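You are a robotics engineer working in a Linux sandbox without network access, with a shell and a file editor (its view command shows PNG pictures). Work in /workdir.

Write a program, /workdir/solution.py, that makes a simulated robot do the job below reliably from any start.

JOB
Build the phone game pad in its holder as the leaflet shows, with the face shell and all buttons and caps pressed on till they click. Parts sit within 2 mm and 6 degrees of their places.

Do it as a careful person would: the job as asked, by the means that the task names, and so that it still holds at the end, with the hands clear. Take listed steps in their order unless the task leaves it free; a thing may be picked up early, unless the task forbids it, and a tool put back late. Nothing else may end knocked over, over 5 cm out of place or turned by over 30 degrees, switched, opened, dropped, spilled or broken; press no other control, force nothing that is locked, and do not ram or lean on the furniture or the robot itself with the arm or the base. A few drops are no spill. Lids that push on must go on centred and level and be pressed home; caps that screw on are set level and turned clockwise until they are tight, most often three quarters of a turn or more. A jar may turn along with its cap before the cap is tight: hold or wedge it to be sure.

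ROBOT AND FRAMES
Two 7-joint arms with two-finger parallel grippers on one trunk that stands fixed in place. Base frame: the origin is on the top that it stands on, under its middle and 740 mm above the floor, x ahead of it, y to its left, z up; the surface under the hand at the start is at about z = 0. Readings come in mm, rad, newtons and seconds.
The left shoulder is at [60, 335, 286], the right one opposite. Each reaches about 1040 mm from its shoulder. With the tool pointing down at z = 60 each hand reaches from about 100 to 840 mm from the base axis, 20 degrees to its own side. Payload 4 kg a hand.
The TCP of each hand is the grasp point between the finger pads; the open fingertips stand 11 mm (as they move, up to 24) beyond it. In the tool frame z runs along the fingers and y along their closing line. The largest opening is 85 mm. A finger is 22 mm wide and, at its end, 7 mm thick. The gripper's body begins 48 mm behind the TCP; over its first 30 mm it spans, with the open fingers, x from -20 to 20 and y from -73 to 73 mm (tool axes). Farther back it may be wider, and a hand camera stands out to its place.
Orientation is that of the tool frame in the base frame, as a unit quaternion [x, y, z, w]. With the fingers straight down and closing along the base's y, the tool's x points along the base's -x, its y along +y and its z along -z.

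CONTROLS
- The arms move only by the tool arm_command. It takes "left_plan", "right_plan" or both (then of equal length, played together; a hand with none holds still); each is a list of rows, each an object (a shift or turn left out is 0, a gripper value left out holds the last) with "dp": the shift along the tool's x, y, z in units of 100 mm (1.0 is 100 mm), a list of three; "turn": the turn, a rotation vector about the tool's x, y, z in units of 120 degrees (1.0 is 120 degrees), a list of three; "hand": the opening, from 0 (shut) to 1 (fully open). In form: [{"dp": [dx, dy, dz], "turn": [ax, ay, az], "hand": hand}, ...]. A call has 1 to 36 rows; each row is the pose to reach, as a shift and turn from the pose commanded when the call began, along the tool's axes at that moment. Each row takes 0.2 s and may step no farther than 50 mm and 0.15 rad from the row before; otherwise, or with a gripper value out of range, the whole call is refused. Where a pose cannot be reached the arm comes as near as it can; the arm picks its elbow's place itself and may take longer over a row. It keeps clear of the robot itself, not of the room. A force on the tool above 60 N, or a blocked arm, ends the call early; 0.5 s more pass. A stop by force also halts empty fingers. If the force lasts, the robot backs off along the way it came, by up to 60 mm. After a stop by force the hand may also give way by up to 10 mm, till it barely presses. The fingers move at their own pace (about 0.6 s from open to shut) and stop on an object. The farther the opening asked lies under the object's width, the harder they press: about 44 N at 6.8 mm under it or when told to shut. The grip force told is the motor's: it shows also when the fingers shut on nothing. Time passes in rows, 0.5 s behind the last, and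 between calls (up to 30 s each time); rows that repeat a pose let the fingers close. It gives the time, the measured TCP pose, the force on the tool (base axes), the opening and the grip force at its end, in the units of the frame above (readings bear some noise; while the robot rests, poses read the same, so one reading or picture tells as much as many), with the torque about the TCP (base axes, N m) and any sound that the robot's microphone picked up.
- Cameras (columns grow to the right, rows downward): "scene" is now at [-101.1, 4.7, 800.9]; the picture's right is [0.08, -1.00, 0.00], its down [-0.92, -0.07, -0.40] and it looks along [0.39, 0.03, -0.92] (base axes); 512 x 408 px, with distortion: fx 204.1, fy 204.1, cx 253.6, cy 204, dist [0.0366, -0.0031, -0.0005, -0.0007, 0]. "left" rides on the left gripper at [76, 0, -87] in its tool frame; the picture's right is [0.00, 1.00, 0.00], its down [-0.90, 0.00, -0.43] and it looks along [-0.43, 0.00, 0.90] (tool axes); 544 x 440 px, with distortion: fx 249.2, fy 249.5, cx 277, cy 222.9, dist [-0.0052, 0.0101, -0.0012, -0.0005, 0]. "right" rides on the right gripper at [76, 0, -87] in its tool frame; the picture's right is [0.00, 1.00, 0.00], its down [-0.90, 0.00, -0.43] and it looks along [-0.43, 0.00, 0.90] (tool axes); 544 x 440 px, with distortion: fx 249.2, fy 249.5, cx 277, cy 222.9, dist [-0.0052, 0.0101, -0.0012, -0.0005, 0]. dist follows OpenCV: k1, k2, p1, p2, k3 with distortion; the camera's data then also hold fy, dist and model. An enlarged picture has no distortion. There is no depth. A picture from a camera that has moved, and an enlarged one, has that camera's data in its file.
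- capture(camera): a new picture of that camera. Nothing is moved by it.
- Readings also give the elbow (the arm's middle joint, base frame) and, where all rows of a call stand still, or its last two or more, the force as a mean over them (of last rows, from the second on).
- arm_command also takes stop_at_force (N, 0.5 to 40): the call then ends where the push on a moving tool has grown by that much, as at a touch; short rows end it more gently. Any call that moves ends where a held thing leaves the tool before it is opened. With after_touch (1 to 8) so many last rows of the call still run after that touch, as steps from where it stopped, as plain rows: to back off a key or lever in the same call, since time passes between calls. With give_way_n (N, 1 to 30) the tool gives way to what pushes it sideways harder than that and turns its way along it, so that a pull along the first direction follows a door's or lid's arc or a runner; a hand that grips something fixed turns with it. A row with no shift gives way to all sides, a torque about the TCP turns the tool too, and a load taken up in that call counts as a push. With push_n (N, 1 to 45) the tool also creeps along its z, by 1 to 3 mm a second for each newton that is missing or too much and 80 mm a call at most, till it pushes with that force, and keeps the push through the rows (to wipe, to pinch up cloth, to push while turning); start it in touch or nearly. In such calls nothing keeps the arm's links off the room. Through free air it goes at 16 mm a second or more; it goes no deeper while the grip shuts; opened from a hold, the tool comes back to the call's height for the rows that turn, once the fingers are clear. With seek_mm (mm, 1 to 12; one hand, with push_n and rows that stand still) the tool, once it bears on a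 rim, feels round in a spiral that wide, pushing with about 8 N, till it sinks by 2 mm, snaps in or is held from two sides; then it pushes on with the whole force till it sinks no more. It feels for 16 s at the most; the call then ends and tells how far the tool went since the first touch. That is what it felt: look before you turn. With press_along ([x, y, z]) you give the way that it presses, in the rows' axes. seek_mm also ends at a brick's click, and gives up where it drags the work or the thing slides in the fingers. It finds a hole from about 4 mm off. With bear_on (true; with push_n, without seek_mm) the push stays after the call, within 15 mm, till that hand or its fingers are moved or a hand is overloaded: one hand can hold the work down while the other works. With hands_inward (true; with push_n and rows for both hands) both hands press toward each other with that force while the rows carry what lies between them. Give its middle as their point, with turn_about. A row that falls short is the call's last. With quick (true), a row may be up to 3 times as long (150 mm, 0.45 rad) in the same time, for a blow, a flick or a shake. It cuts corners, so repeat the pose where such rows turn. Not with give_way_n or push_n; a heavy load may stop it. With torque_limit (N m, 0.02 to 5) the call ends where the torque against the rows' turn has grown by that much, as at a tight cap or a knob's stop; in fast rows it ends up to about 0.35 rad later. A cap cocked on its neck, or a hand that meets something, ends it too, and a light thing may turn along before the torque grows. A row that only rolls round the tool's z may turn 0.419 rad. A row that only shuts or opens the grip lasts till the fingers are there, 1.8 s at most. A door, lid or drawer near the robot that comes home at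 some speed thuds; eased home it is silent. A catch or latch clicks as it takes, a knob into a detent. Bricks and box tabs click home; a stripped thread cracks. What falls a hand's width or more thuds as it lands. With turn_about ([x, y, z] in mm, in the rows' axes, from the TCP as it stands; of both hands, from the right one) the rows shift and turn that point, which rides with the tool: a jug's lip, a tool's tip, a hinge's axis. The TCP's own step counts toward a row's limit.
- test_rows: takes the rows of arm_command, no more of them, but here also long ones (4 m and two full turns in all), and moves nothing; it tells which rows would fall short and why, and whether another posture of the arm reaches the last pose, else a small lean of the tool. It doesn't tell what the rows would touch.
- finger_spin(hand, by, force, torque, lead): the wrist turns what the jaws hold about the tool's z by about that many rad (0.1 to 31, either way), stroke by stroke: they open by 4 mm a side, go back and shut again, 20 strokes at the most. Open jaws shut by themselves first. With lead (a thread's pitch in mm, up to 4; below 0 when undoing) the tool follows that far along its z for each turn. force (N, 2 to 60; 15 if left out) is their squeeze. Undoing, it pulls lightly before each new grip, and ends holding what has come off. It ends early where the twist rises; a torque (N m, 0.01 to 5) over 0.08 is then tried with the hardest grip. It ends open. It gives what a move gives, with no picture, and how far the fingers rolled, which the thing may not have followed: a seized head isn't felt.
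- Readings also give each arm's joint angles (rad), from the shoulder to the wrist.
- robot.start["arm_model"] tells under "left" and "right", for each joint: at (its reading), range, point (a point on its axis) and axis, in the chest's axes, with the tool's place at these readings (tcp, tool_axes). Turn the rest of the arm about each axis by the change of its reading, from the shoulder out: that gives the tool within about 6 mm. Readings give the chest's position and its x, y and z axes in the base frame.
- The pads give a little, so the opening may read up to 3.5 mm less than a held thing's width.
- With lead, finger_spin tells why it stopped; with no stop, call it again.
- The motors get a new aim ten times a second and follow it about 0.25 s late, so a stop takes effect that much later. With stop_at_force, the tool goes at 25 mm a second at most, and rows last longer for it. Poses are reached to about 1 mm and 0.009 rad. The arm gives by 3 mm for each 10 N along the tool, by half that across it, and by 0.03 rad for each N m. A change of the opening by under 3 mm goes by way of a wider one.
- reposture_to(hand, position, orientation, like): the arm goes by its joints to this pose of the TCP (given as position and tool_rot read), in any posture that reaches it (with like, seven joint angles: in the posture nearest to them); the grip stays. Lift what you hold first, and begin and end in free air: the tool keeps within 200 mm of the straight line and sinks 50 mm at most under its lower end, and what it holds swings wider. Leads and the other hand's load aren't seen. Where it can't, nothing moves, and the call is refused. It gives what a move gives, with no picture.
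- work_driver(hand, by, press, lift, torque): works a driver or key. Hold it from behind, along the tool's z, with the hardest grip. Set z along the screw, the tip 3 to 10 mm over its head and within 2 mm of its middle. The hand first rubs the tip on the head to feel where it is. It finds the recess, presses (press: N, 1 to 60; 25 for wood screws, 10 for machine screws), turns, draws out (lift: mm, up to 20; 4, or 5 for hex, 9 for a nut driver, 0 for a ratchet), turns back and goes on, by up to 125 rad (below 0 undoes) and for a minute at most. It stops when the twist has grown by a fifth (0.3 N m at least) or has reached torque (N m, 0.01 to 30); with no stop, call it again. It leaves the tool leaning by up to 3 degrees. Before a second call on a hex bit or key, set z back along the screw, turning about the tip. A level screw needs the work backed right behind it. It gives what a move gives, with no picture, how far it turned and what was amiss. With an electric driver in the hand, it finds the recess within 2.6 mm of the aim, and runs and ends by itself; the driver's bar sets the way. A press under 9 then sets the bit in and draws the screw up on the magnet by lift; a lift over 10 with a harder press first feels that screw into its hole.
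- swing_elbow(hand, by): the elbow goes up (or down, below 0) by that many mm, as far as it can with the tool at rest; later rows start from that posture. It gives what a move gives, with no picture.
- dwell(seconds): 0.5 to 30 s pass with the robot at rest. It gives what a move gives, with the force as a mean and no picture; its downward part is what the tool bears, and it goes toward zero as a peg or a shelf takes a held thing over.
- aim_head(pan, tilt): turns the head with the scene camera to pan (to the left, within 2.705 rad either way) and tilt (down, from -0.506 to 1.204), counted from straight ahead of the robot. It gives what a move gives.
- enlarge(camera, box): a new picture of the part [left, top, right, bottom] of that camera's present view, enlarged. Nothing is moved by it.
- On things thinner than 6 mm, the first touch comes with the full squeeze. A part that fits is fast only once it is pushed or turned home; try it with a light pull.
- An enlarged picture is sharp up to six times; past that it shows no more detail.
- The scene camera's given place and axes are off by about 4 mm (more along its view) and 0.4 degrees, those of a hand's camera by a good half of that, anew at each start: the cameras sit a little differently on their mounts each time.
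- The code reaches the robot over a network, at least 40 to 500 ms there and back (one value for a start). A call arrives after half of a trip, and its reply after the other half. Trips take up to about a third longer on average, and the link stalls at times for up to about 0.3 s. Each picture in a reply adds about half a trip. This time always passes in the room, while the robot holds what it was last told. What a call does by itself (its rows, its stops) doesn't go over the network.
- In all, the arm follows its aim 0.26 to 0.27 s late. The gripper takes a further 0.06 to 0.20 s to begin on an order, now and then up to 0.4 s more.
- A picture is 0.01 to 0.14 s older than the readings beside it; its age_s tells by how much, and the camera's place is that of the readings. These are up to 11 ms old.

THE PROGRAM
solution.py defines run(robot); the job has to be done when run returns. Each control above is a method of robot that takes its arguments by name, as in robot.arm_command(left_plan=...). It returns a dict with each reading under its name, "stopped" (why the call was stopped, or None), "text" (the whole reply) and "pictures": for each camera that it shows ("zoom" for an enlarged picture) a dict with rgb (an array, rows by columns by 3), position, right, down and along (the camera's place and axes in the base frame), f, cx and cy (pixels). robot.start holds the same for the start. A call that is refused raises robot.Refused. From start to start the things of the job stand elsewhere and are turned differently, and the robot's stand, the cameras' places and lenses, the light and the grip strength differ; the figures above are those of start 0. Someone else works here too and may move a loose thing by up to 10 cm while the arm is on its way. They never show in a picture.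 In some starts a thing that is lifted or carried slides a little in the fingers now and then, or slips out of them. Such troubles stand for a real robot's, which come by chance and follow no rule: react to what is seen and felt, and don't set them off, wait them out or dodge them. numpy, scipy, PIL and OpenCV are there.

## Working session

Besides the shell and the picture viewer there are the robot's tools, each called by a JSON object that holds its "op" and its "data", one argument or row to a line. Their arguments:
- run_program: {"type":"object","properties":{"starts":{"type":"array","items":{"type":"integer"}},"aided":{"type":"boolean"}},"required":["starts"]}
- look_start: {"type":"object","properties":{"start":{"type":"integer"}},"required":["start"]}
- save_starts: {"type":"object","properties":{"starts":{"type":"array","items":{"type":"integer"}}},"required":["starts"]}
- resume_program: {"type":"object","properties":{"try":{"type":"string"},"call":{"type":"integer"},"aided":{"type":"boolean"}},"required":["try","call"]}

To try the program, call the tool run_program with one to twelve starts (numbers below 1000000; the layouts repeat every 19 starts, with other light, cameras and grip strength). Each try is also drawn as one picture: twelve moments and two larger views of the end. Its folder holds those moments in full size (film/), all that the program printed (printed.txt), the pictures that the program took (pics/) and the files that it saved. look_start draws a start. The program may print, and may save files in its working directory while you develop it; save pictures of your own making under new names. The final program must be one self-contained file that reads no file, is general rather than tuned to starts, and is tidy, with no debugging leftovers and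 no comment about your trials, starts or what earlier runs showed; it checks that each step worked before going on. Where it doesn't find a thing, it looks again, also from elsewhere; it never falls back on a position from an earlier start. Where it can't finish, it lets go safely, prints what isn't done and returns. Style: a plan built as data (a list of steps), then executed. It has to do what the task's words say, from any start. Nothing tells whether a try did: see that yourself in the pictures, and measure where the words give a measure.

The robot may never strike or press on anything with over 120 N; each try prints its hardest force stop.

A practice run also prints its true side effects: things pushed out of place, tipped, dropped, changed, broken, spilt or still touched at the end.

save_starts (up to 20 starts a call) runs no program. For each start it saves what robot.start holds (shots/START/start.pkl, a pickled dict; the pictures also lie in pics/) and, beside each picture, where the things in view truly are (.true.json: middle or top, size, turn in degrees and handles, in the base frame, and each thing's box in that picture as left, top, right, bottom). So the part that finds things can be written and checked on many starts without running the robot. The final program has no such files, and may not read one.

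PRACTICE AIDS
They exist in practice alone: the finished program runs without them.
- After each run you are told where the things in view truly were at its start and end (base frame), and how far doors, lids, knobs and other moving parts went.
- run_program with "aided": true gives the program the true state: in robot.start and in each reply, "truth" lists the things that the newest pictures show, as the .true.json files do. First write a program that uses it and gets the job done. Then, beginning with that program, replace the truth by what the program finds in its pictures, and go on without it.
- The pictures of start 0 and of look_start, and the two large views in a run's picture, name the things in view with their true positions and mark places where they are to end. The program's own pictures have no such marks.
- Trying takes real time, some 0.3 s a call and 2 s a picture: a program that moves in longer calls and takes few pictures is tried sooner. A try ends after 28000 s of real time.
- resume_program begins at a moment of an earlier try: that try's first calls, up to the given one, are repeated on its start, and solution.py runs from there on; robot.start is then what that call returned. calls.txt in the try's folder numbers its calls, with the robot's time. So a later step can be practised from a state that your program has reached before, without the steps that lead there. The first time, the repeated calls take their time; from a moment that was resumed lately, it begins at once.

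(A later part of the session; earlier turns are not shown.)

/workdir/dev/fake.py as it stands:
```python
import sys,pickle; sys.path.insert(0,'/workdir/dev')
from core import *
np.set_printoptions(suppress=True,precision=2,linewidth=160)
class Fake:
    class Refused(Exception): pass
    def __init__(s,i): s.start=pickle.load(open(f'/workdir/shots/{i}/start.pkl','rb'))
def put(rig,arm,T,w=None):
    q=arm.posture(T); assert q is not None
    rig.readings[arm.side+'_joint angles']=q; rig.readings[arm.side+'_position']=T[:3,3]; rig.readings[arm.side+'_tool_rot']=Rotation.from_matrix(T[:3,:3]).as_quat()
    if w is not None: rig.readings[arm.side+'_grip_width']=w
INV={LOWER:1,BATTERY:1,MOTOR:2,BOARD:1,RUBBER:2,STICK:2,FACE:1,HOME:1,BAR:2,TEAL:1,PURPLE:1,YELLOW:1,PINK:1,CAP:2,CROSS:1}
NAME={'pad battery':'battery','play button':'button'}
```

```bash
cd /workdir && cat src/f_plan.py src/z_dev.py tmp/exp_slip.py
```

```text
# ---------------------------------------------------------------- finding ways

HOVER = 65.0                      # from how far back the hand comes to a grip
CARRY = 28.0                      # how high a part is carried
LIMB = 58.0                       # the radius of an arm's links
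LEAN = np.radians(73)             # how far the hand can lean with its fingertips on the mat


@dataclass
class Grip:
    """A way to take a part."""
    arm: Arm
    hold: np.ndarray              # the tool's pose in the part's frame
    width: float                  # of the part between the fingers
    turn: float = 0.0             # says which of the part's like poses is meant
    rough: bool = False           # whether the part may turn as the fingers shut
    opening: float = 0.0          # of the fingers on their way to the part
    deep: float = 0.0             # how much deeper than planned the fingers have taken it


def hold_at(frame, shift, width, tilt=0.0):
    """The tool's pose with the lowest point of the fingertips on a frame's x axis, and the hand leaning by tilt."""
    return frame @ pose(shift, 0, 5) @ lean(tilt) @ pose(-6 * np.sign(tilt), 0, fingertip(width) - 5) @ DOWN


def contacts(shape, span):
    """Points all over the two sides at which the fingers meet a part."""
    points = shape.points if span.knob is None else span.knob.corners
    sides = [points[y > y.max() - 0.15] for y in np.outer([1, -1], points @ span.frame[:3, 1])]
    return [np.linspace(side.mean(0), side, 8).reshape(-1, 3) for side in sides]


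def bite(sides, hold, width):
    """How far inside the rims of both pads, up to 5 mm, the fingers bear on these sides."""
    pads = [carry(inv(hold), side)[:, ::2] for side in sides]
    return 5 - max(norm(np.maximum(np.c_[np.abs(p[:, 0]) - 6, p[:, 1] + 5 - fingertip(width)], 0)).min() for p in pads)


def setting(thing, hold, most=PI):
    """How a held thing is to meet the mat: as nearly upright as the hand can lean."""
    if not thing.astray:
        return np.eye(4)
    up = inv(hold)[:3, 2]
    needed = wrap(np.arctan2(up[0], -up[2]) - 0.7 * PI) + 0.7 * PI
    angle = np.clip(needed, -0.6, min(most, LEAN + 0.12 * thing.shape.flat))
    lie = lean(-angle if needed < 1.3 * PI and abs(up[1]) < 0.7 else 0) @ DOWN @ inv(hold)
    return pose(*-carry(lie, thing.shape.middle)[:2], -carry(lie, thing.shape.points)[:, 2].min()) @ lie


def off_table(tool, width):
    """The tool's pose, raised if need be so that the hand is clear of the table."""
    hand = hand_model(round(width))
    return pose(z=max(0, 0.4 - carry(tool, hand.fingers)[:, 2].min(), 5.5 - carry(tool, hand.body)[:, 2].min())) @ tool


def stray_holds(thing, frame, held, span):
    """The holds, each with a cost, with the fingers closing along a frame's y and pressing a thing into the held pose.

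    A good hold has both pads well on the thing, and sets it down upright without letting it fall.
    """
    shape, width = thing.shape, span.width
    sides = contacts(shape, span)
    reached = carry(inv(frame) @ thing.place, np.vstack(sides))
    (back, _, bottom), (front, _, top) = reached.min(0), reached.max(0)
    shifts = np.linspace(-45, 45, 7) if front - back > 60 else np.arange(-12, 12.1, 2) * (1 + (front - back) / 24)
    for tilt, shift, tip in product((0, 0.1, 0.2, -0.3, 0.33, 0.5, -0.6, 0.7), shifts, np.arange(top - 3, bottom - 6, -1.3)):
        tool = off_table(hold_at(frame @ pose(z=tip), shift + (back + front) / 2, width, tilt), width)
        depth, hold = bite(sides, inv(thing.place) @ tool, width), inv(held) @ tool
        if depth < 2.8 or span.knob and clearance(carry(hold, hand_model(round(width)).fingers), shape.floor, 1) < 0.7:
            continue
        lie = setting(thing, hold)
        fall, askew = (off_table(lie @ hold, width) - lie @ hold)[2, 3], tilt_of(lie)
        topples = 4 * askew + 5 * (askew > 1.4) if shape.flat else min(7, 35 * askew ** 2)
        yield topples + 0.35 * fall + 1.5 * (5 - depth) + 1.5 * abs(tilt) + 0.03 * abs(shift), hold


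def stray_ways(thing):
    """The ways to close the fingers on a thing that lies anyhow, the best first.

    Each is a frame with the fingers closing along its y, the thing's pose once they have shut, and the span.
    After the thing's own spans come rough ones, across any level axis.
    """
    shape, ways = thing.shape, []
    for span, turn in product(shape.spans if shape.period else shape.spans[:1], hand_turns(shape)):
        span = span._replace(frame=pose(z=shape.middle[2] - span.frame[2, 3]) @ span.frame @ pose(yaw=turn))
        (x, y, slope), up, middle = (thing.place @ span.frame)[:3, 1:].T
        for roll in {0, np.arcsin(slope) * (abs(slope) > 0.14)} if abs(slope) < 0.6 else ():
            frame = pose(*middle, np.arctan2(-x, y)) @ twist([0, 0, 0, roll, 0, 0])
            tipped = np.arctan2(up @ frame[:3, 0], up @ frame[:3, 2])
            cost = 6 * abs(slope) - abs(roll) + 4 * (-2.7 < tipped < -0.5) + span.width / 50
            ways.append((cost, frame, frame @ lean(tipped) @ inv(span.frame), span, False))
    for yaw in np.arange(24) * PI / 12:
        frame = pose(*carry(thing.place, shape.middle), yaw)
        y = carry(inv(frame) @ thing.place, shape.points)[:, 1]
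        frame = frame @ pose(y=(y.min() + y.max()) / 2)
        span = Span(inv(thing.place) @ frame, np.ptp(y), None)
        one, other = contacts(shape, span)
        if span.width < 45:
            ways.append((9 + norm(np.cross(one[0] - other[0], span.frame[:3, 1])), frame, thing.place, span, True))
    return [way[1:] for way in sorted(ways, key=lambda w: w[0])]


def drawn_back(tool, by=HOVER):
    return tool @ pose(z=-by)


def above(tool, by=CARRY):
    return pose(z=by) @ tool


def like_turns(shape):
    return np.arange(0, 2 * PI - 0.01, shape.period or PI / 12)


def hand_turns(shape):
    """The turns of the hand that leave a span of the shape as it is."""
    return {*like_turns(shape).round(4), round(PI, 4)}


def open_spans(thing):
    """The spans of an upright thing in which the fingertips stay over the table."""
    return [span for span in thing.shape.spans if (thing.place @ span.frame)[2, 3] > 0]


class Planner:
    """Works out grips, viewpoints and routes that keep the arms clear of everything known."""

    def __init__(self, rig, table):
        self.rig, self.table = rig, table
        self.failures = []            # arms with the poses at which they have failed

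    def has_failed(self, arm, tool, within):
        return any(a is arm and np.abs(t - tool)[:3, :3].max() < 0.2 and apart(t, tool) < within for a, t in self.failures)

    def obstacles(self, arm, but=None):
        """The solids on the table, the other arm where it waits, and the arm's own foot."""
        other = self.rig.other(arm)
        return self.table.solids(but) + other.solids(other.parked) + arm.solids(arm.parked)[:1]

    @staticmethod
    def hand_room(tool, width, solids, enough=6.0):
        """The fingers' distance from the solids; the rest of the hand has to keep farther off."""
        hand = hand_model(round(width))
        body = carry(tool, hand.body)
        return min(clearance(carry(tool, hand.fingers), solids, enough),
                   clearance(body, solids, enough + 4) - 4, 2 * body[:, 2].min() - 6)

    def arm_room(self, arm, joints, solids):
        """The links' distance from the solids."""
        _, ends = arm.bones(joints)
        axis = np.linspace(ends[1:-1], ends[2:], 12).reshape(-1, 3)
        return clearance(axis, solids[:-1], LIMB + 30) - LIMB

    def reaches(self, arm, tools, solids):
        """The arm's posture at the first of these poses, if it can take them all; else None."""
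        postures = []
        for tool in tools:
            postures.append(arm.posture(tool))
            if postures[-1] is None or self.arm_room(arm, postures[-1], solids) < 0:
                return None
        return postures[0] if np.ptp(postures, axis=0).max() < 1.2 else None

    def approach_room(self, tool, width, opening, solids):
        """The room that the hand has on its way down to a grip and while it shuts."""
        room = self.hand_room(tool, width, solids)
        for back in (0, 8, 30, HOVER):
            if room > 0:
                room = min(room, self.hand_room(drawn_back(tool, back), opening, solids))
        return room

    def seat_holds(self, step, span):
        """The holds with which the fingers fit in at a step's seat, each with a cost."""
        table, width, holds = self.table, span.width, []
        seat = table.seat(step) @ pose(z=step.let_go)
        solids = HOLDER.solids + [s.at(place) for done, place in table.built.items() for s in done.shape.solids]
        shifts = (0, -14, 14) if width > 50 else (0, -3, 3, -6, 6)
        for turn, shift in product(hand_turns(step.shape), shifts):
            hold = hold_at(span.frame @ pose(yaw=turn), shift, width)
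            room = min(clearance(carry(seat @ hold, hand_model(round(w)).fingers), solids, 2.5) for w in (width, width + 3))
            if room > 0.7:
                holds.append((abs(shift) / max(shifts) - room, hold))
        return holds

    def direct_grip(self, thing, step):
        """The best grip with which one arm can both take the thing and put it in its seat."""
        span, options = open_spans(thing)[0], []
        obstacles = {arm: self.obstacles(arm, thing) for arm in self.rig.arms}
        for arm, (cost, hold) in product(self.rig.arms, self.seat_holds(step, span)):
            seat = arm.holder @ self.table.seat(step) @ pose(z=step.let_go) @ hold
            there = self.reaches(arm, [drawn_back(seat, CARRY), seat], obstacles[arm])
            for turn in like_turns(thing.shape) if there is not None else ():
                tool = thing.place @ pose(yaw=turn) @ hold
                roll = -arm.outward * wrap(yaw_of(tool) - arm.bearing(tool[:, 3]))
                effort = abs(roll - there[6]) + 0.5 * abs(roll - arm.joints[6]) + 0.3 * abs(roll)
                reach = norm(tool[:2, 3] - arm.base) + norm(seat[:2, 3] - arm.base)
                idle = np.abs(arm.joints - arm.parked).max() < 0.05
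                options.append((2 * cost + 0.5 * effort + reach / 400 + 1.5 * idle, Grip(arm, hold, span.width, turn)))
        return self.first_fit(thing, options)

    def any_grip(self, thing):
        """The best grip with which an arm can lift the thing at all, with the hand leaning if need be."""
        shape, options = thing.shape, []
        for k, span in enumerate(open_spans(thing)[:3 if shape.period else 1]):
            frame = pose(z=0 if span.knob else min(0, 1.3 - span.frame[2, 3])) @ span.frame
            shifts = (0, -20, 20, -40, 40) if span.width > 50 else (0, -3, 3, -6, 6)
            for shift, tilt in product(shifts, np.radians([0, -15, 15, -25, 25, -35, 35, -42, 42, -50, 50])):
                depth = bite(contacts(shape, span), hold_at(frame, shift, span.width, tilt), span.width)
                for arm, turn in product(self.rig.arms, hand_turns(shape)) if depth > 3 else ():
                    cost = k + abs(shift) / max(shifts) + 6 * abs(tilt) - depth + norm(thing.place[:2, 3] - arm.base) / 400
                    options.append((cost, Grip(arm, hold_at(frame @ pose(yaw=turn), shift, span.width, tilt), span.width)))
        return self.first_fit(thing, options)

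    def stray_grip(self, thing):
        """A grip on a thing that lies anyhow, if possible one that can stand it up again.

        The thing's pose is made to agree with the way in which the shut fingers will hold it.
        """
        for frame, held, span, rough in stray_ways(thing):
            options = [(cost + norm(frame[:2, 3] - arm.base) / 400, Grip(arm, hold, span.width, rough=rough))
                       for cost, hold in stray_holds(thing, frame, held, span) for arm in self.rig.arms]
            grip = self.first_fit(thing, options, held)
            if grip:
                thing.place = held
                return grip
        return None

    def first_fit(self, thing, options, held=None):
        """The cheapest of the options, given as cost and grip, that has room; or None."""
        best, obstacles = (np.inf, None), {arm: self.obstacles(arm, thing) for arm in self.rig.arms}
        for cost, grip in sorted(options, key=lambda o: o[0]):
            if cost >= best[0]:
                break
            tool, solids = self.tool_at(thing.place if held is None else held, grip), obstacles[grip.arm]
            if not grip.arm.may_reach(tool) or self.has_failed(grip.arm, tool, 10):
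                continue
            for spare, extra in ((10, 0), (5, 1.5)):
                room = self.approach_room(tool, grip.width, grip.width + spare, solids)
                total = cost + extra + max(0, 4 - room)
                if room > 0.8 and total < best[0] and self.reaches(grip.arm, [drawn_back(tool), tool], solids) is not None:
                    best = (total, replace(grip, opening=grip.width + spare))
        return best[1]

    @staticmethod
    def tool_at(place, grip):
        """The tool's pose for a grip on a thing at this pose."""
        return off_table(place @ pose(yaw=grip.turn) @ grip.hold, grip.width)

    def free_places(self, thing, grip):
        """Poses on the mat to set a held thing down at, from where it can be taken to its seat; the best first."""
        arm, table, shape = grip.arm, self.table, thing.shape
        free = table.mat & ~table.unseen & ~footprints(table.solids(thing), 0)
        room = 2 * cv2.distanceTransform(np.uint8(free), cv2.DIST_L2, 3)
        seat = table.holder @ table.seat(next(step for step in table.pending() if step.shape is shape))
        finishers = [a for a in self.rig.arms if 250 < norm(seat[:2, 3] - a.base) < 700] or self.rig.arms
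        solids, options = self.obstacles(arm, thing), []
        for i, j in np.argwhere(room[::8, ::8] > shape.radius + 16) * 8:
            spot = np.array([CELL_X[i, j], CELL_Y[i, j]])
            if norm(spot) > 190 and any(280 < norm(spot - a.base) < 650 for a in finishers):
                cost = norm(spot - seat[:2, 3]) + 0.5 * norm(spot - arm.tool[:2, 3]) - 5 * min(room[i, j] - shape.radius, 50)
                best = arm.bearing(spot) if thing.astray else yaw_of(arm.tool)
                options += [(cost + (40 + 110 * thing.astray) * abs(yaw), *spot, 0, best + yaw) for yaw in np.arange(-5, 7) * PI / 6]
        for most in (PI, 1.2, 0.9, 0.4) if thing.astray else (0,):
            lie = setting(thing, grip.hold, most)
            lie = pose(yaw=-yaw_of(lie @ grip.hold)) @ lie
            held = self.tool_at(lie, grip)
            for spot in (pose(*option[1:]) for option in sorted(options)):
                tool = spot @ held
                if (arm.may_reach(tool) and not self.has_failed(arm, tool, 70)
                        and self.approach_room(tool, grip.width, grip.width + 8, solids) > 4.5
                        and self.reaches(arm, [above(tool), tool, above(drawn_back(tool, 20))], solids) is not None):
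                    yield spot @ lie

    def viewpoint(self, arm, point, height, yaws, aside=0.0, slants=(0.25, 0.0, 0.5)):
        """A pose of the tool, at about this height, from which its camera sees the point; or None."""
        solids = self.obstacles(arm)
        for z, slant, yaw in product((height, height + 70, height + 140), slants, yaws):
            tool = pose(*point[:2], z, yaw) @ pose(slant * (z + 87) - 76, aside) @ DOWN
            if self.hand_room(tool, WIDEST, solids, 20) < 15:
                continue
            joints = self.reaches(arm, [tool], solids)
            if joints is not None:
                sight = arm.sight(tool)
                sight.blockers += self.table.tall + solids[len(self.table.solids()):] + arm.solids(joints)[1:3]
                if sight.shows(np.array([point])).all():
                    return tool
        return None

    def route(self, arm, target, load=None, but=None):
        """The postures by which the arm gets to a pose, with the points of a load in the tool's frame."""
        start, goal = arm.joints, arm.posture(target)
        if goal is None:
            raise Refusal('the %s arm cannot get there' % arm.side)
        solids, width = self.obstacles(arm, but), arm.width

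        def room(joints):
            tool = arm.forward(joints)[0]
            points = carry(tool, hand_model(round(width)).fingers[::7] if load is None else load)
            return min(self.hand_room(tool, width, solids, 15), self.arm_room(arm, joints, solids) + 10,
                       clearance(points, solids, 15), points[:, 2].min() - 11)

        @lru_cache(None)
        def clear(i, j):
            a, b = stations[i], stations[j]
            count = int(np.abs(b - a)[:6].max() / 0.04 + abs(b - a)[6] / 0.2) + 3
            least = min(room(a), room(b), 13) - 2
            return all(room(q) > least for q in np.roll(np.linspace(a, b, count)[1:-1], count // 2, 0))

        stations = [start, goal]
        if clear(0, 1):
            return [goal]
        stations += [q for q in self.waypoints(arm, target, goal) if q is not None and room(q) > 10]
        lengths = norm(np.array(stations)[:, None, :6] - np.array(stations)[:, :6]) + 0.2
        for _ in range(2500):
            toward, way = dijkstra(lengths, indices=1, return_predecessors=True)[1], [0]
            if toward[0] < 0:
                break
            while way[-1] != 1:
                way.append(toward[way[-1]])
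            blocked = next((leg for leg in zip(way, way[1:]) if not clear(*leg)), None)
            if blocked is None:
                return [stations[k] for k in way[1:]]
            lengths[blocked] = lengths[blocked[::-1]] = np.inf
        raise Refusal('the %s arm finds no way there' % arm.side)

    @staticmethod
    def waypoints(arm, target, goal):
        """Postures round both ends of a move, over the straight way and on arcs between them."""
        for end, dx, dy, dz in product((arm.tool, target), (-90, 0, 60), (-70, 0, 70), (0, 70)):
            yield arm.posture(pose(dx, dy, dz) @ end)
        for share, lift in product((0.25, 0.5, 0.75), (40, 120)):
            yield arm.posture(above(between(arm.tool, target, share), lift))
        level = max(arm.tool[2, 3], target[2, 3])
        for share, lift in product((0.08, 0.3, 0.5, 0.7, 0.92), (0, 20, 60, 150)):
            joints = arm.joints + share * (goal - arm.joints)
            for _ in range(3):
                tool = arm.forward(joints)[0]
                joints[1] -= (level + lift - tool[2, 3]) / max(norm(tool[:2, 3] - arm.base), 200)
            yield joints if abs(joints[1]) < 2 else None
        for radius, z in product((270, 350, 450, 580), (level, level + 50, level + 130, 400)):
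            joints = arm.posture(pose(arm.base[0] + radius, arm.base[1], z) @ DOWN)
            for share in (0, 0.5, 1) if joints is not None else ():
                shoulder, *_, wrist = arm.joints + share * (goal - arm.joints)
                yield np.r_[shoulder, joints[1:6], wrist]

    def waiting_posture(self, arm):
        """A posture high up and as far out to the arm's own side as the walls allow."""
        for bearing in arm.outward * np.radians([60, 45, 30, 15]):
            tool = pose(*arm.base, 330, bearing) @ pose(x=290) @ DOWN
            if self.hand_room(tool, WIDEST, self.table.tall, 30) > 25:
                return arm.posture(tool)
        return arm.parked




def run(robot):
    import sys, pickle, traceback
    sys.path.insert(0, '/workdir/dev')
    import state
    try:
        if robot.start['clock'] > 0:
            worker, first = state.load(globals(), robot)
            KEYS.update(robot.start)
            worker.rig.readings.update(robot.start)
        else:
            worker, first = Worker(Rig(robot)), 0
            worker.set_up()
        if 'experiment' in globals() and experiment(worker, first):
            return
        try:
            worker.work()
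        except (Trouble, Overdue) as e:
            print('STOPPED', e)
        worker.finish()
        print('DONE', worker.rig.readings['clock'], [s.shape.name for s in worker.table.undone()])
    except Exception:
        print('CRASH', traceback.format_exc()[-1500:])
    finally:
        pickle.dump(RECORD, open('record.pkl', 'wb'))
        pickle.dump(CASES, open('cases.pkl', 'wb'))
        print('.' * 1500)


def experiment(w, first):
    """Lets go of some parts on purpose, so that the recovery can be tried."""
    import os
    n = int(os.getcwd().split('start')[-1])
    rng = np.random.default_rng(n)
    chosen = set(range(n % 4, 20, 4))
    pick, candidates = Worker.pick, Scout.candidates
    def dropping(self, thing, grip):
        pick(self, thing, grip)
        step = self.table.pending()[0]
        k = PLAN.index(step)
        if k not in chosen or thing.shape is not step.shape:
            return
        chosen.remove(k)
        grip = self.held[1]; arm = grip.arm
        phase = rng.choice(['lift', 'mid', 'seat'], p=[0.35, 0.35, 0.3])
        seat = drawn_back(arm.holder @ self.table.seat(step) @ grip.hold, 40)
        target = {'lift': arm.tool, 'mid': between(arm.tool, seat, rng.uniform(0.3, 0.8)), 'seat': pose(*rng.uniform(-15, 15, 2)) @ seat}[phase]
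        a = rng.uniform(0, 6.28); amount = 0.1 if thing.shape.large else 0.4
        try:
            self.travel(arm, target @ twist([0, 0, 0, amount * np.cos(a), amount * np.sin(a), 0]))
        except Refusal:
            phase = 'lift*'
        print('=== DROP', k, thing.shape.name, phase, self.rig.readings['clock'])
        arm.open_to(grip.width + 14)
        raise Slip('dropped on purpose')
    def with_truth(self, shape, point, reach):
        found = candidates(self, shape, point, reach)
        arm = max(self.rig.arms, key=lambda a: np.abs(a.joints - a.parked).max())
        name = 'play button' if shape in (TEAL, PURPLE, YELLOW, PINK) else shape.name
        truth = [t for t in self.rig.readings.get('truth', []) if name in t['name']]
        if found and truth:
            t = min(truth, key=lambda t: norm(np.array(t['centre']) - carry(found[0][0], shape.middle)))
            log('   truth', t['centre'], 'tilt', t.get('tilt'))
        return found
    Worker.pick, Scout.candidates = dropping, with_truth
```

```bash
cd /workdir && cat src/c_vision.py
```

```text
# ---------------------------------------------------------------- seeing

class View:
    """An undistorted picture with its camera's pose."""

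    def __init__(self, picture, correction=np.eye(4)):
        self.rgb = picture['rgb']
        self.told = np.eye(4)
        self.told[:3] = np.array([picture[k] for k in ('right', 'down', 'along', 'position')]).T
        self.camera = self.told @ correction
        self.f, self.centre = picture['f'], np.array([picture['cx'], picture['cy']])
        self.size = np.array(self.rgb.shape[1::-1])
        self.blockers = []

    @property
    def eye(self):
        return self.camera[:3, 3]

    def project(self, points):
        v = (points - self.eye) @ self.camera[:3, :3]
        return self.f * v[..., :2] / np.maximum(v[..., 2:], 1.0) + self.centre

    def shows(self, points, border=3):
        uv = self.project(points)
        seen = ((uv > border) & (uv < self.size - 1 - border)).all(-1)
        for solid in self.blockers:
            seen &= ~solid.hides(points, self.eye, 0.7)
        return seen

    def sample(self, uv, image):
        uv = uv.astype(np.float32)
        return cv2.remap(image, uv[..., 0], uv[..., 1], cv2.INTER_LINEAR, borderMode=cv2.BORDER_REPLICATE)

    def smoothed(self, sigma):
        return cv2.GaussianBlur(self.rgb.astype(np.float32), (0, 0), sigma)

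    def scale(self, point):
        """Pixels for each mm at this point."""
        return self.f / ((point - self.eye) @ self.camera[:3, 2])


def tints_of(rgb):
    log = np.log(np.float32(rgb) + 10)
    return np.stack([log[..., 1], log[..., 0] - log[..., 1], log[..., 2] - log[..., 1]], -1)


def likeness(tints, tint):
    """From 0 to 1: how well the tints match one, which glare may have made paler and brighter."""
    hue, seen = np.float32(tint[1:]) - NEUTRAL, tints[..., 1:] - NEUTRAL
    full = np.clip(seen @ hue / (hue @ hue + 1e-6), 0.45 if norm(hue) > 0.1 else 1.0, 1.3)
    off = norm(seen - full[..., None] * hue) / (0.045 + 0.12 * norm(hue))
    light = (tints[..., 0] - tint[0] - 0.5 * norm(hue) * np.maximum(1 - full, 0)) / (0.24 + 0.1 * norm(hue))
    return np.exp(-0.5 * (off ** 2 + light ** 2))


def visible_edges(view, shape, place):
    """The points and directions, in the shape's frame, of those edges that the view shows."""
    edges = shape.edges
    eye = carry(inv(place), view.eye)
    ray = eye - edges[:, :3]
    one, other = ((side * ray).sum(1) > 0.06 * norm(ray) for side in (edges[:, 6:9], edges[:, 9:]))
    bend = (edges[:, 6:9] * edges[:, 9:]).sum(1)
    edges = edges[(one != other) | one & ((bend < 0.8) | (bend > 0.9999))]
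    for solid in shape.solids:
        edges = edges[~solid.hides(edges[:, :3], eye)]
    edges = edges[view.shows(carry(place, edges[:, :3]))]
    return edges[:, :3], edges[:, 3:6]


def edge_maps(image):
    """For each of 16 directions a map, from 0 to 1, of the edges across it."""
    gx, gy = np.gradient(np.log(image + 15), axis=(0, 1))
    slopes = np.array([norm(gx * np.cos(a) + gy * np.sin(a)) for a in np.arange(16) * PI / 16])
    slopes = np.maximum(slopes - np.roll(slopes, 8, 0), 0)
    return [cv2.GaussianBlur((s / (s + 0.03)).astype(np.float32), (0, 0), 0.9) for s in slopes]


def map_for(along):
    """Which of the edge maps show edges that run in these directions."""
    return np.round((np.arctan2(along[:, 1], along[:, 0]) + PI / 2) * 16 / PI).astype(int) % 16


def search(view, shape, guess, reach, turn):
    """The upright pose, within this reach and turn of the guess, at which the edges match best."""
    scale = view.scale(guess[:3, 3])
    grain = max(reach / 22, 0.3, 0.8 / scale)
    steps = int(reach / grain)
    half = int((shape.radius + 1.2 * shape.height) / grain) + steps + 4
    level = guess[2, 3] + shape.height
    axis = np.arange(-half, half + 1) * grain
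    xs, ys = np.meshgrid(guess[0, 3] + axis, guess[1, 3] + axis, indexing='ij')
    uv = view.project(np.dstack([xs, ys, np.full_like(xs, level)]))
    maps = edge_maps(view.sample(uv, view.smoothed(max(0.6, 0.6 * grain * scale))))
    turn = min(turn, shape.period / 2)
    best = (guess, 0.0)
    for yaw in np.linspace(-turn, turn, 2 * int(np.ceil(turn * shape.radius / grain / 2)) + 1):
        place = guess @ pose(yaw=yaw)
        points, along = visible_edges(view, shape, place)
        if len(points) < len(shape.edges) / 8:
            continue
        ray, along = carry(place, points) - view.eye, along @ place[:3, :3].T
        flat = view.eye + ray * (level - view.eye[2]) / ray[:, 2:]
        cells = np.round((flat[:, :2] - guess[:2, 3]) / grain).astype(int) + half - steps
        cells = np.clip(cells, 0, 2 * (half - steps))
        total = sum(maps[b][i:i + 2 * steps + 1, j:j + 2 * steps + 1] for b, (i, j) in zip(map_for(along), cells))
        i, j = np.unravel_index(total.argmax(), total.shape)
        if total[i, j] / len(points) > best[1]:
            best = (pose((i - steps) * grain, (j - steps) * grain) @ place, total[i, j] / len(points))
    return best


def edge_offsets(view, shape, place, reach):
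    """Looks for the shape's edges in the picture, up to reach to either side of each.

    Gives the edges' points, their normals in the picture, the pixels found and a weight for each.
    """
    points, along = visible_edges(view, shape, place)
    if len(points) < 8:
        raise Trouble('the %s is out of view' % shape.name)
    uv = view.project(carry(place, points))
    tangent = view.project(carry(place, points + 0.3 * along)) - uv
    normal = tangent[:, ::-1] * [1, -1] / norm(tangent)[:, None]
    span = max(reach * view.scale(place[:3, 3]), 1.5)
    s = np.arange(-np.ceil(span) - 2, np.ceil(span) + 2.1, 0.5)
    image = view.smoothed(max(0.8, span / 7))
    across = uv[:, None] + s[:, None] * normal[:, None]
    profile = np.mean([view.sample(across + k * tangent[:, None], image) for k in (-1, 0, 1)], 0)
    slope = norm(profile[:, 2:] - profile[:, :-2])
    slope /= norm(profile.mean(1))[:, None] + 20
    s = s[1:-1]
    peak = (slope[:, 1:-1] >= slope[:, :-2]) & (slope[:, 1:-1] > slope[:, 2:])
    k = (peak * slope[:, 1:-1] * np.exp(-(s[1:-1] / span) ** 2)).argmax(1) + 1
    before, top, after = (slope[np.arange(len(k)), k + d] for d in (-1, 0, 1))
    offset = s[k] + np.clip(0.25 * (before - after) / (before - 2 * top + after - 1e-9), -0.5, 0.5)
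    weight = top ** 2 / (top ** 2 + 0.012 ** 2) * peak.any(1)
    return points, normal, uv + offset[:, None] * normal, weight


def solve(misfit, weight, spread, tolerance):
    """Robust least squares for small changes; spread is how large each change may be expected."""
    x = np.zeros(len(spread))
    now = misfit(x)
    slope = np.array([(misfit(d * 1e-3) - now) * 1e3 for d in np.diag(spread)]).T
    for _ in range(6):
        w = weight / (1 + ((now + slope @ x) / tolerance) ** 2) / tolerance ** 2
        x = -np.linalg.solve(slope.T @ (slope * w[:, None]) + np.eye(len(x)), slope.T @ (w * now))
    return x * spread


UPRIGHT = (3, 3, 0, 0, 0, 0.1)
FREE = (3, 3, 3, 0.1, 0.1, 0.1)


def fit(views, shape, place, spread=UPRIGHT, reaches=(1.2, 0.8, 0.5, 0.4), tolerance=0.35):
    """Fits the shape's pose to pictures; also gives the share of its edges found within the tolerance."""
    def misfit(x):
        return np.concatenate([((view.project(carry(place @ twist(x), points)) - found) * normal).sum(1) / scale
                               for view, scale, (points, normal, found, _) in zip(views, scales, edges)])

    spread = np.array(spread) * [1, 1, 1, 1, 1, shape.period > 0]
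    scales = [view.scale(place[:3, 3]) for view in views]
    for reach in reaches:
        edges = [edge_offsets(view, shape, place, reach) for view in views]
        weight = np.concatenate([e[3] for e in edges])
        change = solve(misfit, weight, spread, reach / 2)
        share = np.mean(weight * (np.abs(misfit(change)) < max(tolerance, 1.0 / min(scales))))
        place = place @ twist(change)
    return place, share


def recognise(view, shape, guess, reach, turn):
    """The pose of a shape that lies near the guess, or turned by half, and the share of its edges found.

    The right way round, its even spots look even and its marks are yellow.
    """
    found = []
    for half in (0, PI) if shape.period > PI else (0,):
        place, share = fit([view], shape, search(view, shape, guess @ pose(yaw=half), reach, turn)[0])
        greys = [view.sample(view.project(carry(place, points))[None], view.smoothed(1)).sum(-1) for points in shape.even]
        marks = [tints_of(view.sample(view.project(carry(place, points))[None], view.rgb)) for _, points in shape.patches[1:]]
        doubt = 0.03 * half / PI + 3 * sum(grey.std() / grey.mean() for grey in greys) + sum(m[..., 2].mean() for m in marks)
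        found.append((share - doubt, place, share))
    log('recognise', shape.name, [round(f[0], 2) for f in found])  #D
    return max(found, key=lambda f: f[0])[1:]


def calibrate(views, shape, place, freedom, doubt=0.1):
    """The correction of a camera's mount and the shape's pose, from views of a fixed thing.

    Also gives, for each view, the share of the edges that then lie where they should.
    """
    def best_fit(view):
        guesses = (search(view, shape, place @ pose(z=z), 25, 0.06)[0] for z in range(-12, 13, 3))
        return max((fit([view], shape, guess, FREE, (2, 2, 1.2, 0.8, 0.5)) for guess in guesses), key=lambda f: f[1])[0]

    def misfits(x):
        for view, (points, normal, found, _) in zip(views, edges):
            view.camera = view.told @ correction @ twist(x[:6])
            seen = view.project(carry(place @ twist(x[6:]), points))
            yield ((seen - found) * normal).sum(1) / view.scale(place[:3, 3])

    correction, spread = np.eye(4), np.r_[4, 4, 6, 0.007, 0.007, 0.007, freedom]
    edges = [edge_offsets(view, shape, best_fit(view), 0.5) for view in views]
    for tolerance, reach in ((5, 0), (1, 0), (0.4, 0), (0.4, 1.2), (0.3, 0.8), (0.2, 0.5)):
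        if reach:
            edges = [edge_offsets(view, shape, place, reach) for view in views]
        weights = [e[3] for e in edges]
        trusted = min(1, (tolerance / doubt) ** 2) * np.concatenate(weights)
        change = solve(lambda x: np.concatenate(list(misfits(x))), trusted, spread, tolerance)
        shares = [np.mean(weight * (np.abs(misfit) < 0.4)) for weight, misfit in zip(weights, misfits(change))]
        correction, place = correction @ twist(change[:6]), place @ twist(change[6:])
    return correction, place, np.array(shares)


def odds_of(view, shape, mat, point, known):
    """For each tint of the shape, a map of the log odds that a pixel shows it and not the surroundings.

    A colour belongs to the surroundings if the picture, without the known things, has more of it than
    the shape could account for. The odds are 0 where a known thing has the shape's colours.
    """
    def cells(tints):
        return tuple(np.clip((tints - [2.3, -2, -2]) / [0.1, 0.025, 0.025], 0, [33, 159, 159]).round().astype(int).T)

    def density(tints, blur):
        counts = np.zeros((34, 160, 160), np.float32)
        np.add.at(counts, cells(tints), 1 / len(tints))
        return ndimage.gaussian_filter(counts, blur)

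    def lit(tint):
        shade, full, mirror = grid(np.linspace(-1.1, 0.3, 15), np.linspace(0.35, 1.45, 30), np.linspace(0, 1, 5)).reshape(-1, 3).T
        hue = NEUTRAL + np.outer(full, tint[1:] - NEUTRAL) - np.outer(mirror * (1 if tint is SILVER else -0.5 * np.minimum(shade, 0)), NEUTRAL)
        return density(mat + np.c_[tint[0] + shade, hue], 1.2 + 2 * norm(tint[1:] - NEUTRAL))

    tints = tints_of(view.smoothed(1)).reshape(-1, 3)
    rest = tints[known.ravel() == 0]
    own = 2 * (shape.size * view.scale(point)) ** 2 / len(rest) / (2 * PI) ** 1.5
    usual = np.maximum(density(rest[::5], 1) - own * (not shape.large), 1e-5)
    if shape.large:
        usual = np.minimum(usual, 1e-4)
    usual += 0.3 * density(mat + np.outer(np.linspace(-1.2, 0.4, 17), [1, 0, 0]), 1)
    seen = cells(tints)
    odds = {tint: np.clip(np.log(lit(tint)[seen] / usual[seen] + 1e-9), -2, 2).reshape(known.shape)
            for tint in {piece.tint for piece in shape.pieces}}
    for plane in odds.values():
        alike = np.bincount(known[plane > 0], minlength=256) > 0.3 * np.bincount(known.ravel(), minlength=256)
        plane[(known > 0) & alike[known] & (plane > 0)] = 0
    return odds


def painted(view, solids):
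    """A map that shows solids, given with their numbers, from the lowest to the highest."""
    numbers = np.zeros(view.rgb.shape[:2], np.uint8)
    for number, solid in sorted(solids, key=lambda s: s[1].bounds[1][2]):
        cv2.fillConvexPoly(numbers, cv2.convexHull(np.int32(view.project(solid.corners).clip(-9999, 9999))), number)
    return numbers


def gather(views, shape, point, reach, solids):
    """The places, within reach of a point and outside the solids, where the views' odds agree best."""
    axis = np.arange(-reach, reach + 1, 2.0)
    cells = grid(point[0] + axis, point[1] + axis, np.arange(1, 56, 2.0))
    flat = cells.reshape(len(axis), -1, 3)
    odds = np.array([view.shows(flat) * view.sample(view.project(flat), np.max(list(view.odds.values()), 0)) for view in views])
    odds = (np.where(odds == 0, 0.7, odds).min(0).clip(0) * ((odds != 0).sum(0) > 1)).reshape(cells.shape[:3])
    for solid in solids:
        low, high = bounds_of(solid.corners, 1)
        near = ((cells > low) & (cells < high)).all(-1) & (odds > 0)
        odds[near] *= solid.distance(cells[near]) > 1
    odds = ndimage.gaussian_filter(odds, np.array([1, 1, 0]) * shape.radius / 7 + 1)
    peaks = (odds > max(0.1, odds.max() / 3)) & (odds == ndimage.maximum_filter(odds, int(shape.size) + 2))
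    log('gather', np.sort(odds[peaks])[::-1][:4], odds.max())  #D
    return cells[peaks][np.argsort(-odds[peaks])[:3]]


class Matcher:
    """Rates poses of a shape round a point by the colours and edges that a view shows there."""

    def __init__(self, view, shape, point, reach):
        self.view, self.shape = view, shape
        grain = max(0.5, shape.size / 25, 1 / view.scale(point))
        self.zoom, self.steps = grain * view.scale(point), int(1.6 * reach / grain)
        self.half, self.middle = int(1.4 * shape.size / grain) + 2, view.project(point)
        axis = np.arange(-self.half - self.steps, self.half + self.steps + 1)
        uv = self.middle + self.zoom * grid(axis, axis)
        maps = edge_maps(view.sample(uv, view.smoothed(0.5 * self.zoom)))
        for piece in shape.pieces:
            odds = view.sample(uv, cv2.GaussianBlur(view.odds[piece.tint], (0, 0), 0.7 * self.zoom))
            maps.append(np.minimum(odds, 4 * shape.area / grain ** 2 / ((odds > 0).sum() + 1)))
        self.windows = sliding_window_view(np.array(maps), [2 * self.steps + 1] * 2, (1, 2))

    def rate(self, place, shifts):
        """The ratings of a pose, moved by each of the shifts."""
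        view, shape = self.view, self.shape.tumbled
        points, along = visible_edges(view, shape, place)
        along = view.project(carry(place, points + along)) - view.project(carry(place, points))
        kinds, weights = map_for(along), np.full(len(points), 1 / (len(points) + 10))
        eye = carry(inv(place), view.eye)
        for k, piece in enumerate(shape.pieces):
            area = piece.faces[:, 3:] @ eye / norm(eye)
            seen = area > 0
            for other in shape.pieces:
                if other is not piece:
                    seen[seen] = ~other.hides(piece.faces[seen, :3], eye, 0)
            points, kinds = np.r_[points, piece.faces[seen, :3]], np.r_[kinds, np.full(seen.sum(), 16 + k)]
            weights = np.r_[weights, 0.2 * area[seen] / shape.area]
        cells = np.round((view.project(carry(place, points)) - self.middle) / self.zoom).astype(int) + self.half
        ratings = np.tensordot(np.float32(weights), self.windows[kinds, *np.clip(cells, 0, 2 * self.half).T], 1)
        middle = carry(place, shape.middle)
        moves = (view.project(middle + shifts) - view.project(middle)) / self.zoom + self.steps
        return view.sample(moves[None, :, ::-1], ratings)[0]


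def bevel_shows(views, shape, place):
    """Whether the upper end of a plain part that stands at this pose has a bevel round it."""
    def contrast(view, inset):
        points = edge[:, :3] - inset * edge[:, 6:9]
        uv, ahead = (view.project(carry(place, points + k * edge[:, 3:6])) for k in (0, 0.3))
        normal = (ahead - uv)[:, ::-1] * [1, -1] / norm(ahead - uv)[:, None]
        a, b = view.sample(np.array([uv - 0.6 * normal, uv + 0.6 * normal]), view.smoothed(0.7))
        return np.sqrt(norm(a - b) / (norm(a + b) / 2 + 20)).mean()

    edge = rim(shape.body.outline, shape.height, 1, gap=0.5)
    outer, inner = (max(np.mean([contrast(view, inset) for view in views]) for inset in insets)
                    for insets in ((0, 0.15), (1, 1.25, 1.5, 1.75)))
    log('bevel', (inner / outer) ** 2)  #D
    return inner > 0.62 * outer


def sidedness(view, shape, place):
    """How much a view speaks for a pose, by the stripe on the battery's top or the countersink in a rubber's underside."""
    eye = carry(inv(place), view.eye)
    facing = eye[2] / norm(eye)
    if shape is BATTERY and facing > 0.2:
        tint, points = shape.patches[1]
        return 0.05 * view.sample(view.project(carry(place, points))[None], view.odds[tint]).mean()
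    if shape is RUBBER and abs(facing) > 0.3:
        rings = np.array([spots(circle(radius), shape.height * (facing > 0)) for radius in np.linspace(3.5, 4.5, 9)])
        greys = np.log(view.sample(view.project(carry(place, rings)), view.smoothed(0.8)) + 10)
        return np.sign(facing) * max(0.08 - np.median(norm(greys[4:] - greys[:-4]).max(0)), -0.06)
    return 0.0


def attitude(views, shape, point):
    """The pose of a shape that lies anyhow near a point, and a rating of how well the views bear it out."""
    def best_shift(place, shifts):
        ratings = np.mean([matcher.rate(place, shifts) for matcher in matchers], 0)
        return ratings.max(), pose(*shifts[ratings.argmax()]) @ place

    def turned(place, turn):
        return place @ pose(*shape.middle) @ turn @ pose(*-shape.middle)

    def climbed(rating, place):
        for angle in np.array([0.4, 0.3, 0.2, 0.12]) / (1 + 2 * shape.large):
            turns = [twist([0, 0, 0, *axis]) for axis in angle * np.r_[np.eye(3), -np.eye(3)]]
            rating, place = max([(rating, place)] + [best_shift(turned(place, turn), shifts / 2) for turn in turns], key=first)
        return rating, place

    def refined(place):
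        try:
            place, share = fit(views, shape.tumbled, place, (3, 3, 3, 0.2, 0.2, 0.2), reaches, 0.2)
        except Trouble:
            return -1, place
        return (share + best_shift(place, np.zeros((1, 3)))[0]) / 2, place

    reach = 4 + (0.6 if shape.large else 0.3) * shape.size
    reaches = (5, 4, 3, 2, 2, 1.2, 0.8, 0.5) if shape.large else (2, 1.5, 1, 0.7, 0.5, 0.3)
    matchers = [Matcher(view, shape, point, reach) for view in views]
    axis = np.linspace(-reach, reach, 37 if shape.large else 23)
    shifts = grid(axis, axis, axis[np.abs(axis) < 22]).reshape(-1, 3)
    turns = np.arange(0, (shape.period or 0.1) - 0.01, PI / 4 if shape is CROSS else PI / 2)
    lies = [lean(tilt) @ pose(yaw=turn) for tilt in np.radians([55, 90, 130]) for turn in turns]
    lies = [(lie, yaw) for lie in lies for yaw in np.arange(20) * PI / 10] * (not shape.large)
    lies += [(lie, yaw) for lie in (np.eye(4), DOWN)[:2 - shape.large] for yaw in np.arange(0, shape.period or 0.1, 3.5 / shape.radius)]
    found = sorted((best_shift(pose(*point, yaw) @ lie @ pose(*-shape.middle), shifts) for lie, yaw in lies), key=first)
    found = sorted((climbed(*f) for f in found[-12:]), key=first)
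    rating, place = max((refined(place) for _, place in found[-7:]), key=first)
    flips = [pose(yaw=PI)] + [lean(PI), DOWN] * (not shape.large)
    rivals = [(rating, place)] + [refined(turned(place, flip)) for flip in flips]
    log('attitude', np.array([found[-1][0]] + [r[0] for r in rivals]))  #D
    rating, place = max(rivals, key=lambda r: r[0] + sum(sidedness(view, shape, r[1]) for view in views))
    if shape.plain and abs(place[2, 2]) > 0.94:
        x, y, z = carry(place, shape.middle) - shape.middle
        place = pose(x, y, z * (z > 3), yaw_of(place))
        if bevel_shows(views, shape, place):
            place = place @ shape.overturn
    return place, rating


AHEAD, BEHIND, ASIDE = 800, 60, 900
CELL_X, CELL_Y = np.mgrid[AHEAD:-BEHIND:-2, ASIDE:-ASIDE:-2] - 0.5


class Overhead(View):
    """Pictures taken from one place, joined into a view straight down with a pixel for each mm of table.

    Its maps have a cell for each 2 mm; free marks the cells in which the table is in plain sight.
    """

    def __init__(self, views, hiding):
        x, y, z = views[0].eye
        rgb = np.zeros((AHEAD + BEHIND, 2 * ASIDE, 3), np.uint8)
        super().__init__({'rgb': rgb, 'right': (0, -1, 0), 'down': (-1, 0, 0), 'along': (0, 0, -1),
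                          'position': (x, y, z), 'f': z, 'cx': ASIDE - y, 'cy': AHEAD - x})
        shown = np.zeros(rgb.shape[:2], bool)
        for view in views:
            lens = np.array([[view.f, 0, view.centre[0]], [0, view.f, view.centre[1]], [0, 0, 1]])
            mapping = lens @ view.camera[:3, :3].T @ [[0, -1, AHEAD - x], [-1, 0, ASIDE - y], [0, 0, -z]]
            source = np.dstack([view.rgb, np.pad(np.full(view.size[::-1] - 4, 255, np.uint8), 2)])
            flat = cv2.warpPerspective(source, mapping, rgb.shape[1::-1], flags=cv2.INTER_LINEAR | cv2.WARP_INVERSE_MAP)
            inside = flat[..., 3] == 255
            rgb[inside] = flat[inside, :3]
            shown |= inside
        self.tints = tints_of(cv2.resize(rgb, None, fx=0.5, fy=0.5, interpolation=cv2.INTER_AREA))
        self.free = shown[::2, ::2] & shown[1::2, 1::2]
        self.cover(hiding, 6)
        self.plain = None

    def silhouette(self, solids, margin):
        mask = np.zeros(self.free.shape, np.uint8)
        for solid in solids:
            if solid.bounds[0][2] < self.eye[2] - 30:
                corners = np.minimum(solid.corners, [np.inf, np.inf, self.eye[2] - 30])
                cv2.fillConvexPoly(mask, cv2.convexHull(np.int32(self.project(corners) / 2)), 1)
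        return cv2.dilate(mask, np.ones((margin + 1, margin + 1))) > 0

    def cover(self, solids, margin):
        self.free &= ~self.silhouette(solids, margin)

    def level(self, sure):
        """Takes the mat's colour and shading out of the tints; most of the sure cells show the mat."""
        usual = np.median(self.tints[self.free & sure], 0)
        off = cv2.blur(self.tints, (3, 3)) - usual
        self.plain = self.free & (norm(off[..., 1:]) < 0.055) & (np.abs(off[..., 0]) < 0.7)
        weight = np.float32(ndimage.binary_erosion(self.plain, iterations=2))[..., None]
        total = cv2.GaussianBlur(np.dstack([off * weight, weight]), (0, 0), 14)
        self.tints = self.tints - usual - total[..., :3] / (total[..., 3:] + 1e-3)

    def colour_match(self, shape, place):
        """How well the picture has the shape's colours at this pose."""
        matches = []
        for tint, points in shape.patches:
            uv = (self.project(carry(place, points))[None] - 0.5) / 2
            matches.append(np.median(likeness(self.sample(uv, self.tints), tint)))
        return np.mean(matches)

    def blobs(self, shape, count):
        """Up to count places on the table at which the picture has the shape's main colour."""
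        tint, points = shape.patches[0]
        alike = cv2.GaussianBlur(np.float32(likeness(self.tints, tint) * self.free), (0, 0), shape.radius / 6 + 0.5)
        peaks = np.argwhere((alike > 0.12) & (alike == ndimage.maximum_filter(alike, int(shape.radius) + 2)))
        cells = sorted(map(tuple, peaks), key=lambda c: -alike[c])[:count]
        rays = [np.array([CELL_X[cell], CELL_Y[cell], 0]) - self.eye for cell in cells]
        return [self.eye + ray * (1 - (shape.rest + points[0, 2]) / self.eye[2]) for ray in rays]

    def sightings(self, shape, count):
        """Up to count poses at which the shape may stand, each with a score from 0 to 1."""
        found = []
        for x, y, _ in self.blobs(shape, count):
            place, edges = search(self, shape, pose(x, y, shape.rest), 4 + 0.4 * shape.radius, PI)
            turns = (0, PI) if shape.period > PI and len(shape.patches) > 1 else (0,)
            colour, turn = max((self.colour_match(shape, place @ pose(yaw=t)), t) for t in turns)
            found.append((edges * np.sqrt(colour), place @ pose(yaw=turn)))
        return found
```

```bash
cd /workdir && cat dev/t_flow.py dev/t_dry.py dev/t_stray.py | cut -c1-220; ls data | head -60 | tr '\n' ' '
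```

```text
"""runs the recovery code with saved views, to catch plain errors"""
import sys; sys.path.insert(0,'/workdir/dev')
import t_case
from t_dry import *
core.RECORD+=[()]*5
C={c['id']:c for c in t_case.cases('017')}
for wide,close in (('017_21:4','017_21:5'),('017_23:15','017_23:15'),('017_23:13','017_23:14')):
    W=make(2,True); T=W.table; c=C[wide]; shape=SH[c['shape']]; T.holder=c['holder']
    for a in W.rig.arms: a.holder=T.holder
    core.log=lambda *w: print(*w) if w[0] in ('candidate','stray grip','set down') else 0
    for st in PLAN:
        if st.shape is shape: break
        T.built[st]=T.seat(st); T.loose.remove(next(t for t in T.loose if t.shape is st.shape))
    t=next(t for t in T.loose if t.shape is shape); g=W.planner.any_grip(t,[]); W.pick(t,g)
    W.views_round=lambda s,p,r: t_case.views_of(C[wide if r>100 else close])
    q=W.held[1].arm; q.send([pose(*c['point'][:2],90)@DOWN])
    W.recover(Slip('x')); print([ (t.shape.name,t.astray) for t in T.loose if t.shape is shape])
    for _ in range(3):
        try: W.advance()
        except Trouble as e: print('trouble',e)
        print('  ->',[(t.shape.name,t.astray,t.doubtful) for t in T.loose if t.shape is shape],len(T.built),W.shaken)
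from fake import *
import core,time
SH={s.name:s for s in INV}
def make(i,verbose=False):
    mat,tall,holder,stands,loose,unseen=pickle.load(open(f'data/world{i}.pkl','rb'))
    W=Worker(Rig(Fake(i))); T=Table.__new__(Table); T.mat,T.tall,T.holder,T.rests,T.unseen=mat,tall,holder,{},unseen; T.built={};T.mistaken=[];T.traces={};T.checked=set()
    T.loose=[Thing(SH[n],P) for n,P in loose]; T.note_stands(); W.table=T; W.planner=Planner(W.rig,T); rig=W.rig; W.clock=clock=[0]
    def swing(a,q,t):
        clock[0]+=np.abs(q-a.joints).max()/.4+1; rig.readings[a.side+'_joint angles']=q; setp(a,t)
    def setp(a,t): a.aim=t; rig.readings[a.side+'_position']=t[:3,3]; rig.readings[a.side+'_tool_rot']=Rotation.from_matrix(t[:3,:3]).as_quat()
    def send(a,poses,width=None,**k):
        clock[0]+=.2*len(poses)+.7; q=a.posture(poses[-1]); 
        if q is not None: rig.readings[a.side+'_joint angles']=q
        setp(a,poses[-1])
        if width is not None: rig.readings[a.side+'_grip_width']=width+(7 if W.held is None and getattr(W,'closing',0) else 0)
    Arm.swing=swing; Arm.send=send; W.inspect=lambda a,t:True; W.slid=lambda:0; W.sits=lambda a,s:True; W.press=lambda a,s:True
    op=W.pick
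    def pick(t,g):
        W.closing=1; op(t,g); W.closing=0
    W.pick=pick
    core.log=(lambda *w:print(*w) if w[0] in('grip','set down','stray grip') else 0) if verbose else (lambda *w:None)
    for a in rig.arms: a.holder=holder
    for a in rig.arms:
        a.parked=W.planner.waiting_posture(a); swing(a,a.parked,a.forward(a.parked)[0])
    return W
def dry(i,verbose=False):
    W=make(i,verbose); T=W.table; ev=[]; ch=W.choose
    def choose(th,step):
        t,g,d=ch(th,step); tilt=np.degrees(np.arccos(-g.hold[2,2]))
        ev.append(g.arm.side[0].upper()+('' if d else '*%s(t%d)'%(t.shape.name[:5],tilt))+('' if g.opening-g.width>9 else '!')); return t,g,d
    W.choose=choose; t0=time.time()
    while T.pending():
        st=T.pending()[0]
        try: W.advance()
        except Trouble as e: ev.append('[FAIL %s: %s]'%(st.shape.name,e)); W.held=None; T.built[st]=T.seat(st); T.checked.add(st)
    print(i,'sim %d s cpu %d s'%(W.clock[0],time.time()-t0),' '.join(ev),flush=True)
if __name__=='__main__':
    v='-v' in sys.argv
    for i in [int(a) for a in sys.argv[1:] if a!='-v']: dry(i,v)
from t_dry import *
rng=np.random.default_rng(0)
for i in map(int,sys.argv[1:]):
    for shape,turn,tilt in ((TEAL,0,90),(BAR,PI/2,90),(CAP,0,63),(CAP,0,90),(CAP,0,180),(CROSS,PI/4,55),(CROSS,0,180),(STICK,0,90),(MOTOR,0,90),(HOME,PI/2,180),(HOME,PI/2,90),(BATTERY,0,180),(RUBBER,0,180),(RUBBER,0,90),
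        W=make(i,False); T=W.table; t=next(t for t in T.loose if t.shape is shape); T.loose.remove(t)
        T.rests.pop(shape,0)
        P=pose(*t.place[:2,3],0,yaw_of(t.place) if shape.large else rng.uniform(0,6.28))@pose(yaw=-turn)@lean(np.radians(tilt))@pose(yaw=turn)
        t=T.thing_at(shape,pose(z=-carry(P,shape.points)[:,2].min())@P); T.loose.append(t); t0=time.time()
        out=[]; core.log=lambda *w: out.append(w) if w[0] in('set down','stray grip') else 0
        try: W.rescue(t)
        except Trouble as e: out.append(('FAIL',e))
        print(i,shape.name[:8],tilt,*[np.round(x,0) if isinstance(x,(float,np.ndarray)) else x for w in out for x in w],'cpu %.1f'%(time.time()-t0),'sim %d'%W.clock[0])
cal0.pkl cal1.pkl cases survey0.pkl survey1.pkl survey10.pkl survey11.pkl survey12.pkl survey13.pkl survey14.pkl survey15.pkl survey16.pkl survey17.pkl survey18.pkl survey2.pkl survey3.pkl survey4.pkl survey5.pkl survey6.pkl survey7.pkl survey8.pkl survey9.pkl tint.pkl world0.pkl world1.pkl world10.pkl world11.pkl world12.pkl world13.pkl world14.pkl world15.pkl world16.pkl world17.pkl world18.pkl world2.pkl world3.pkl world4.pkl world5.pkl world6.pkl world7.pkl world8.pkl world9.pkl 
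```

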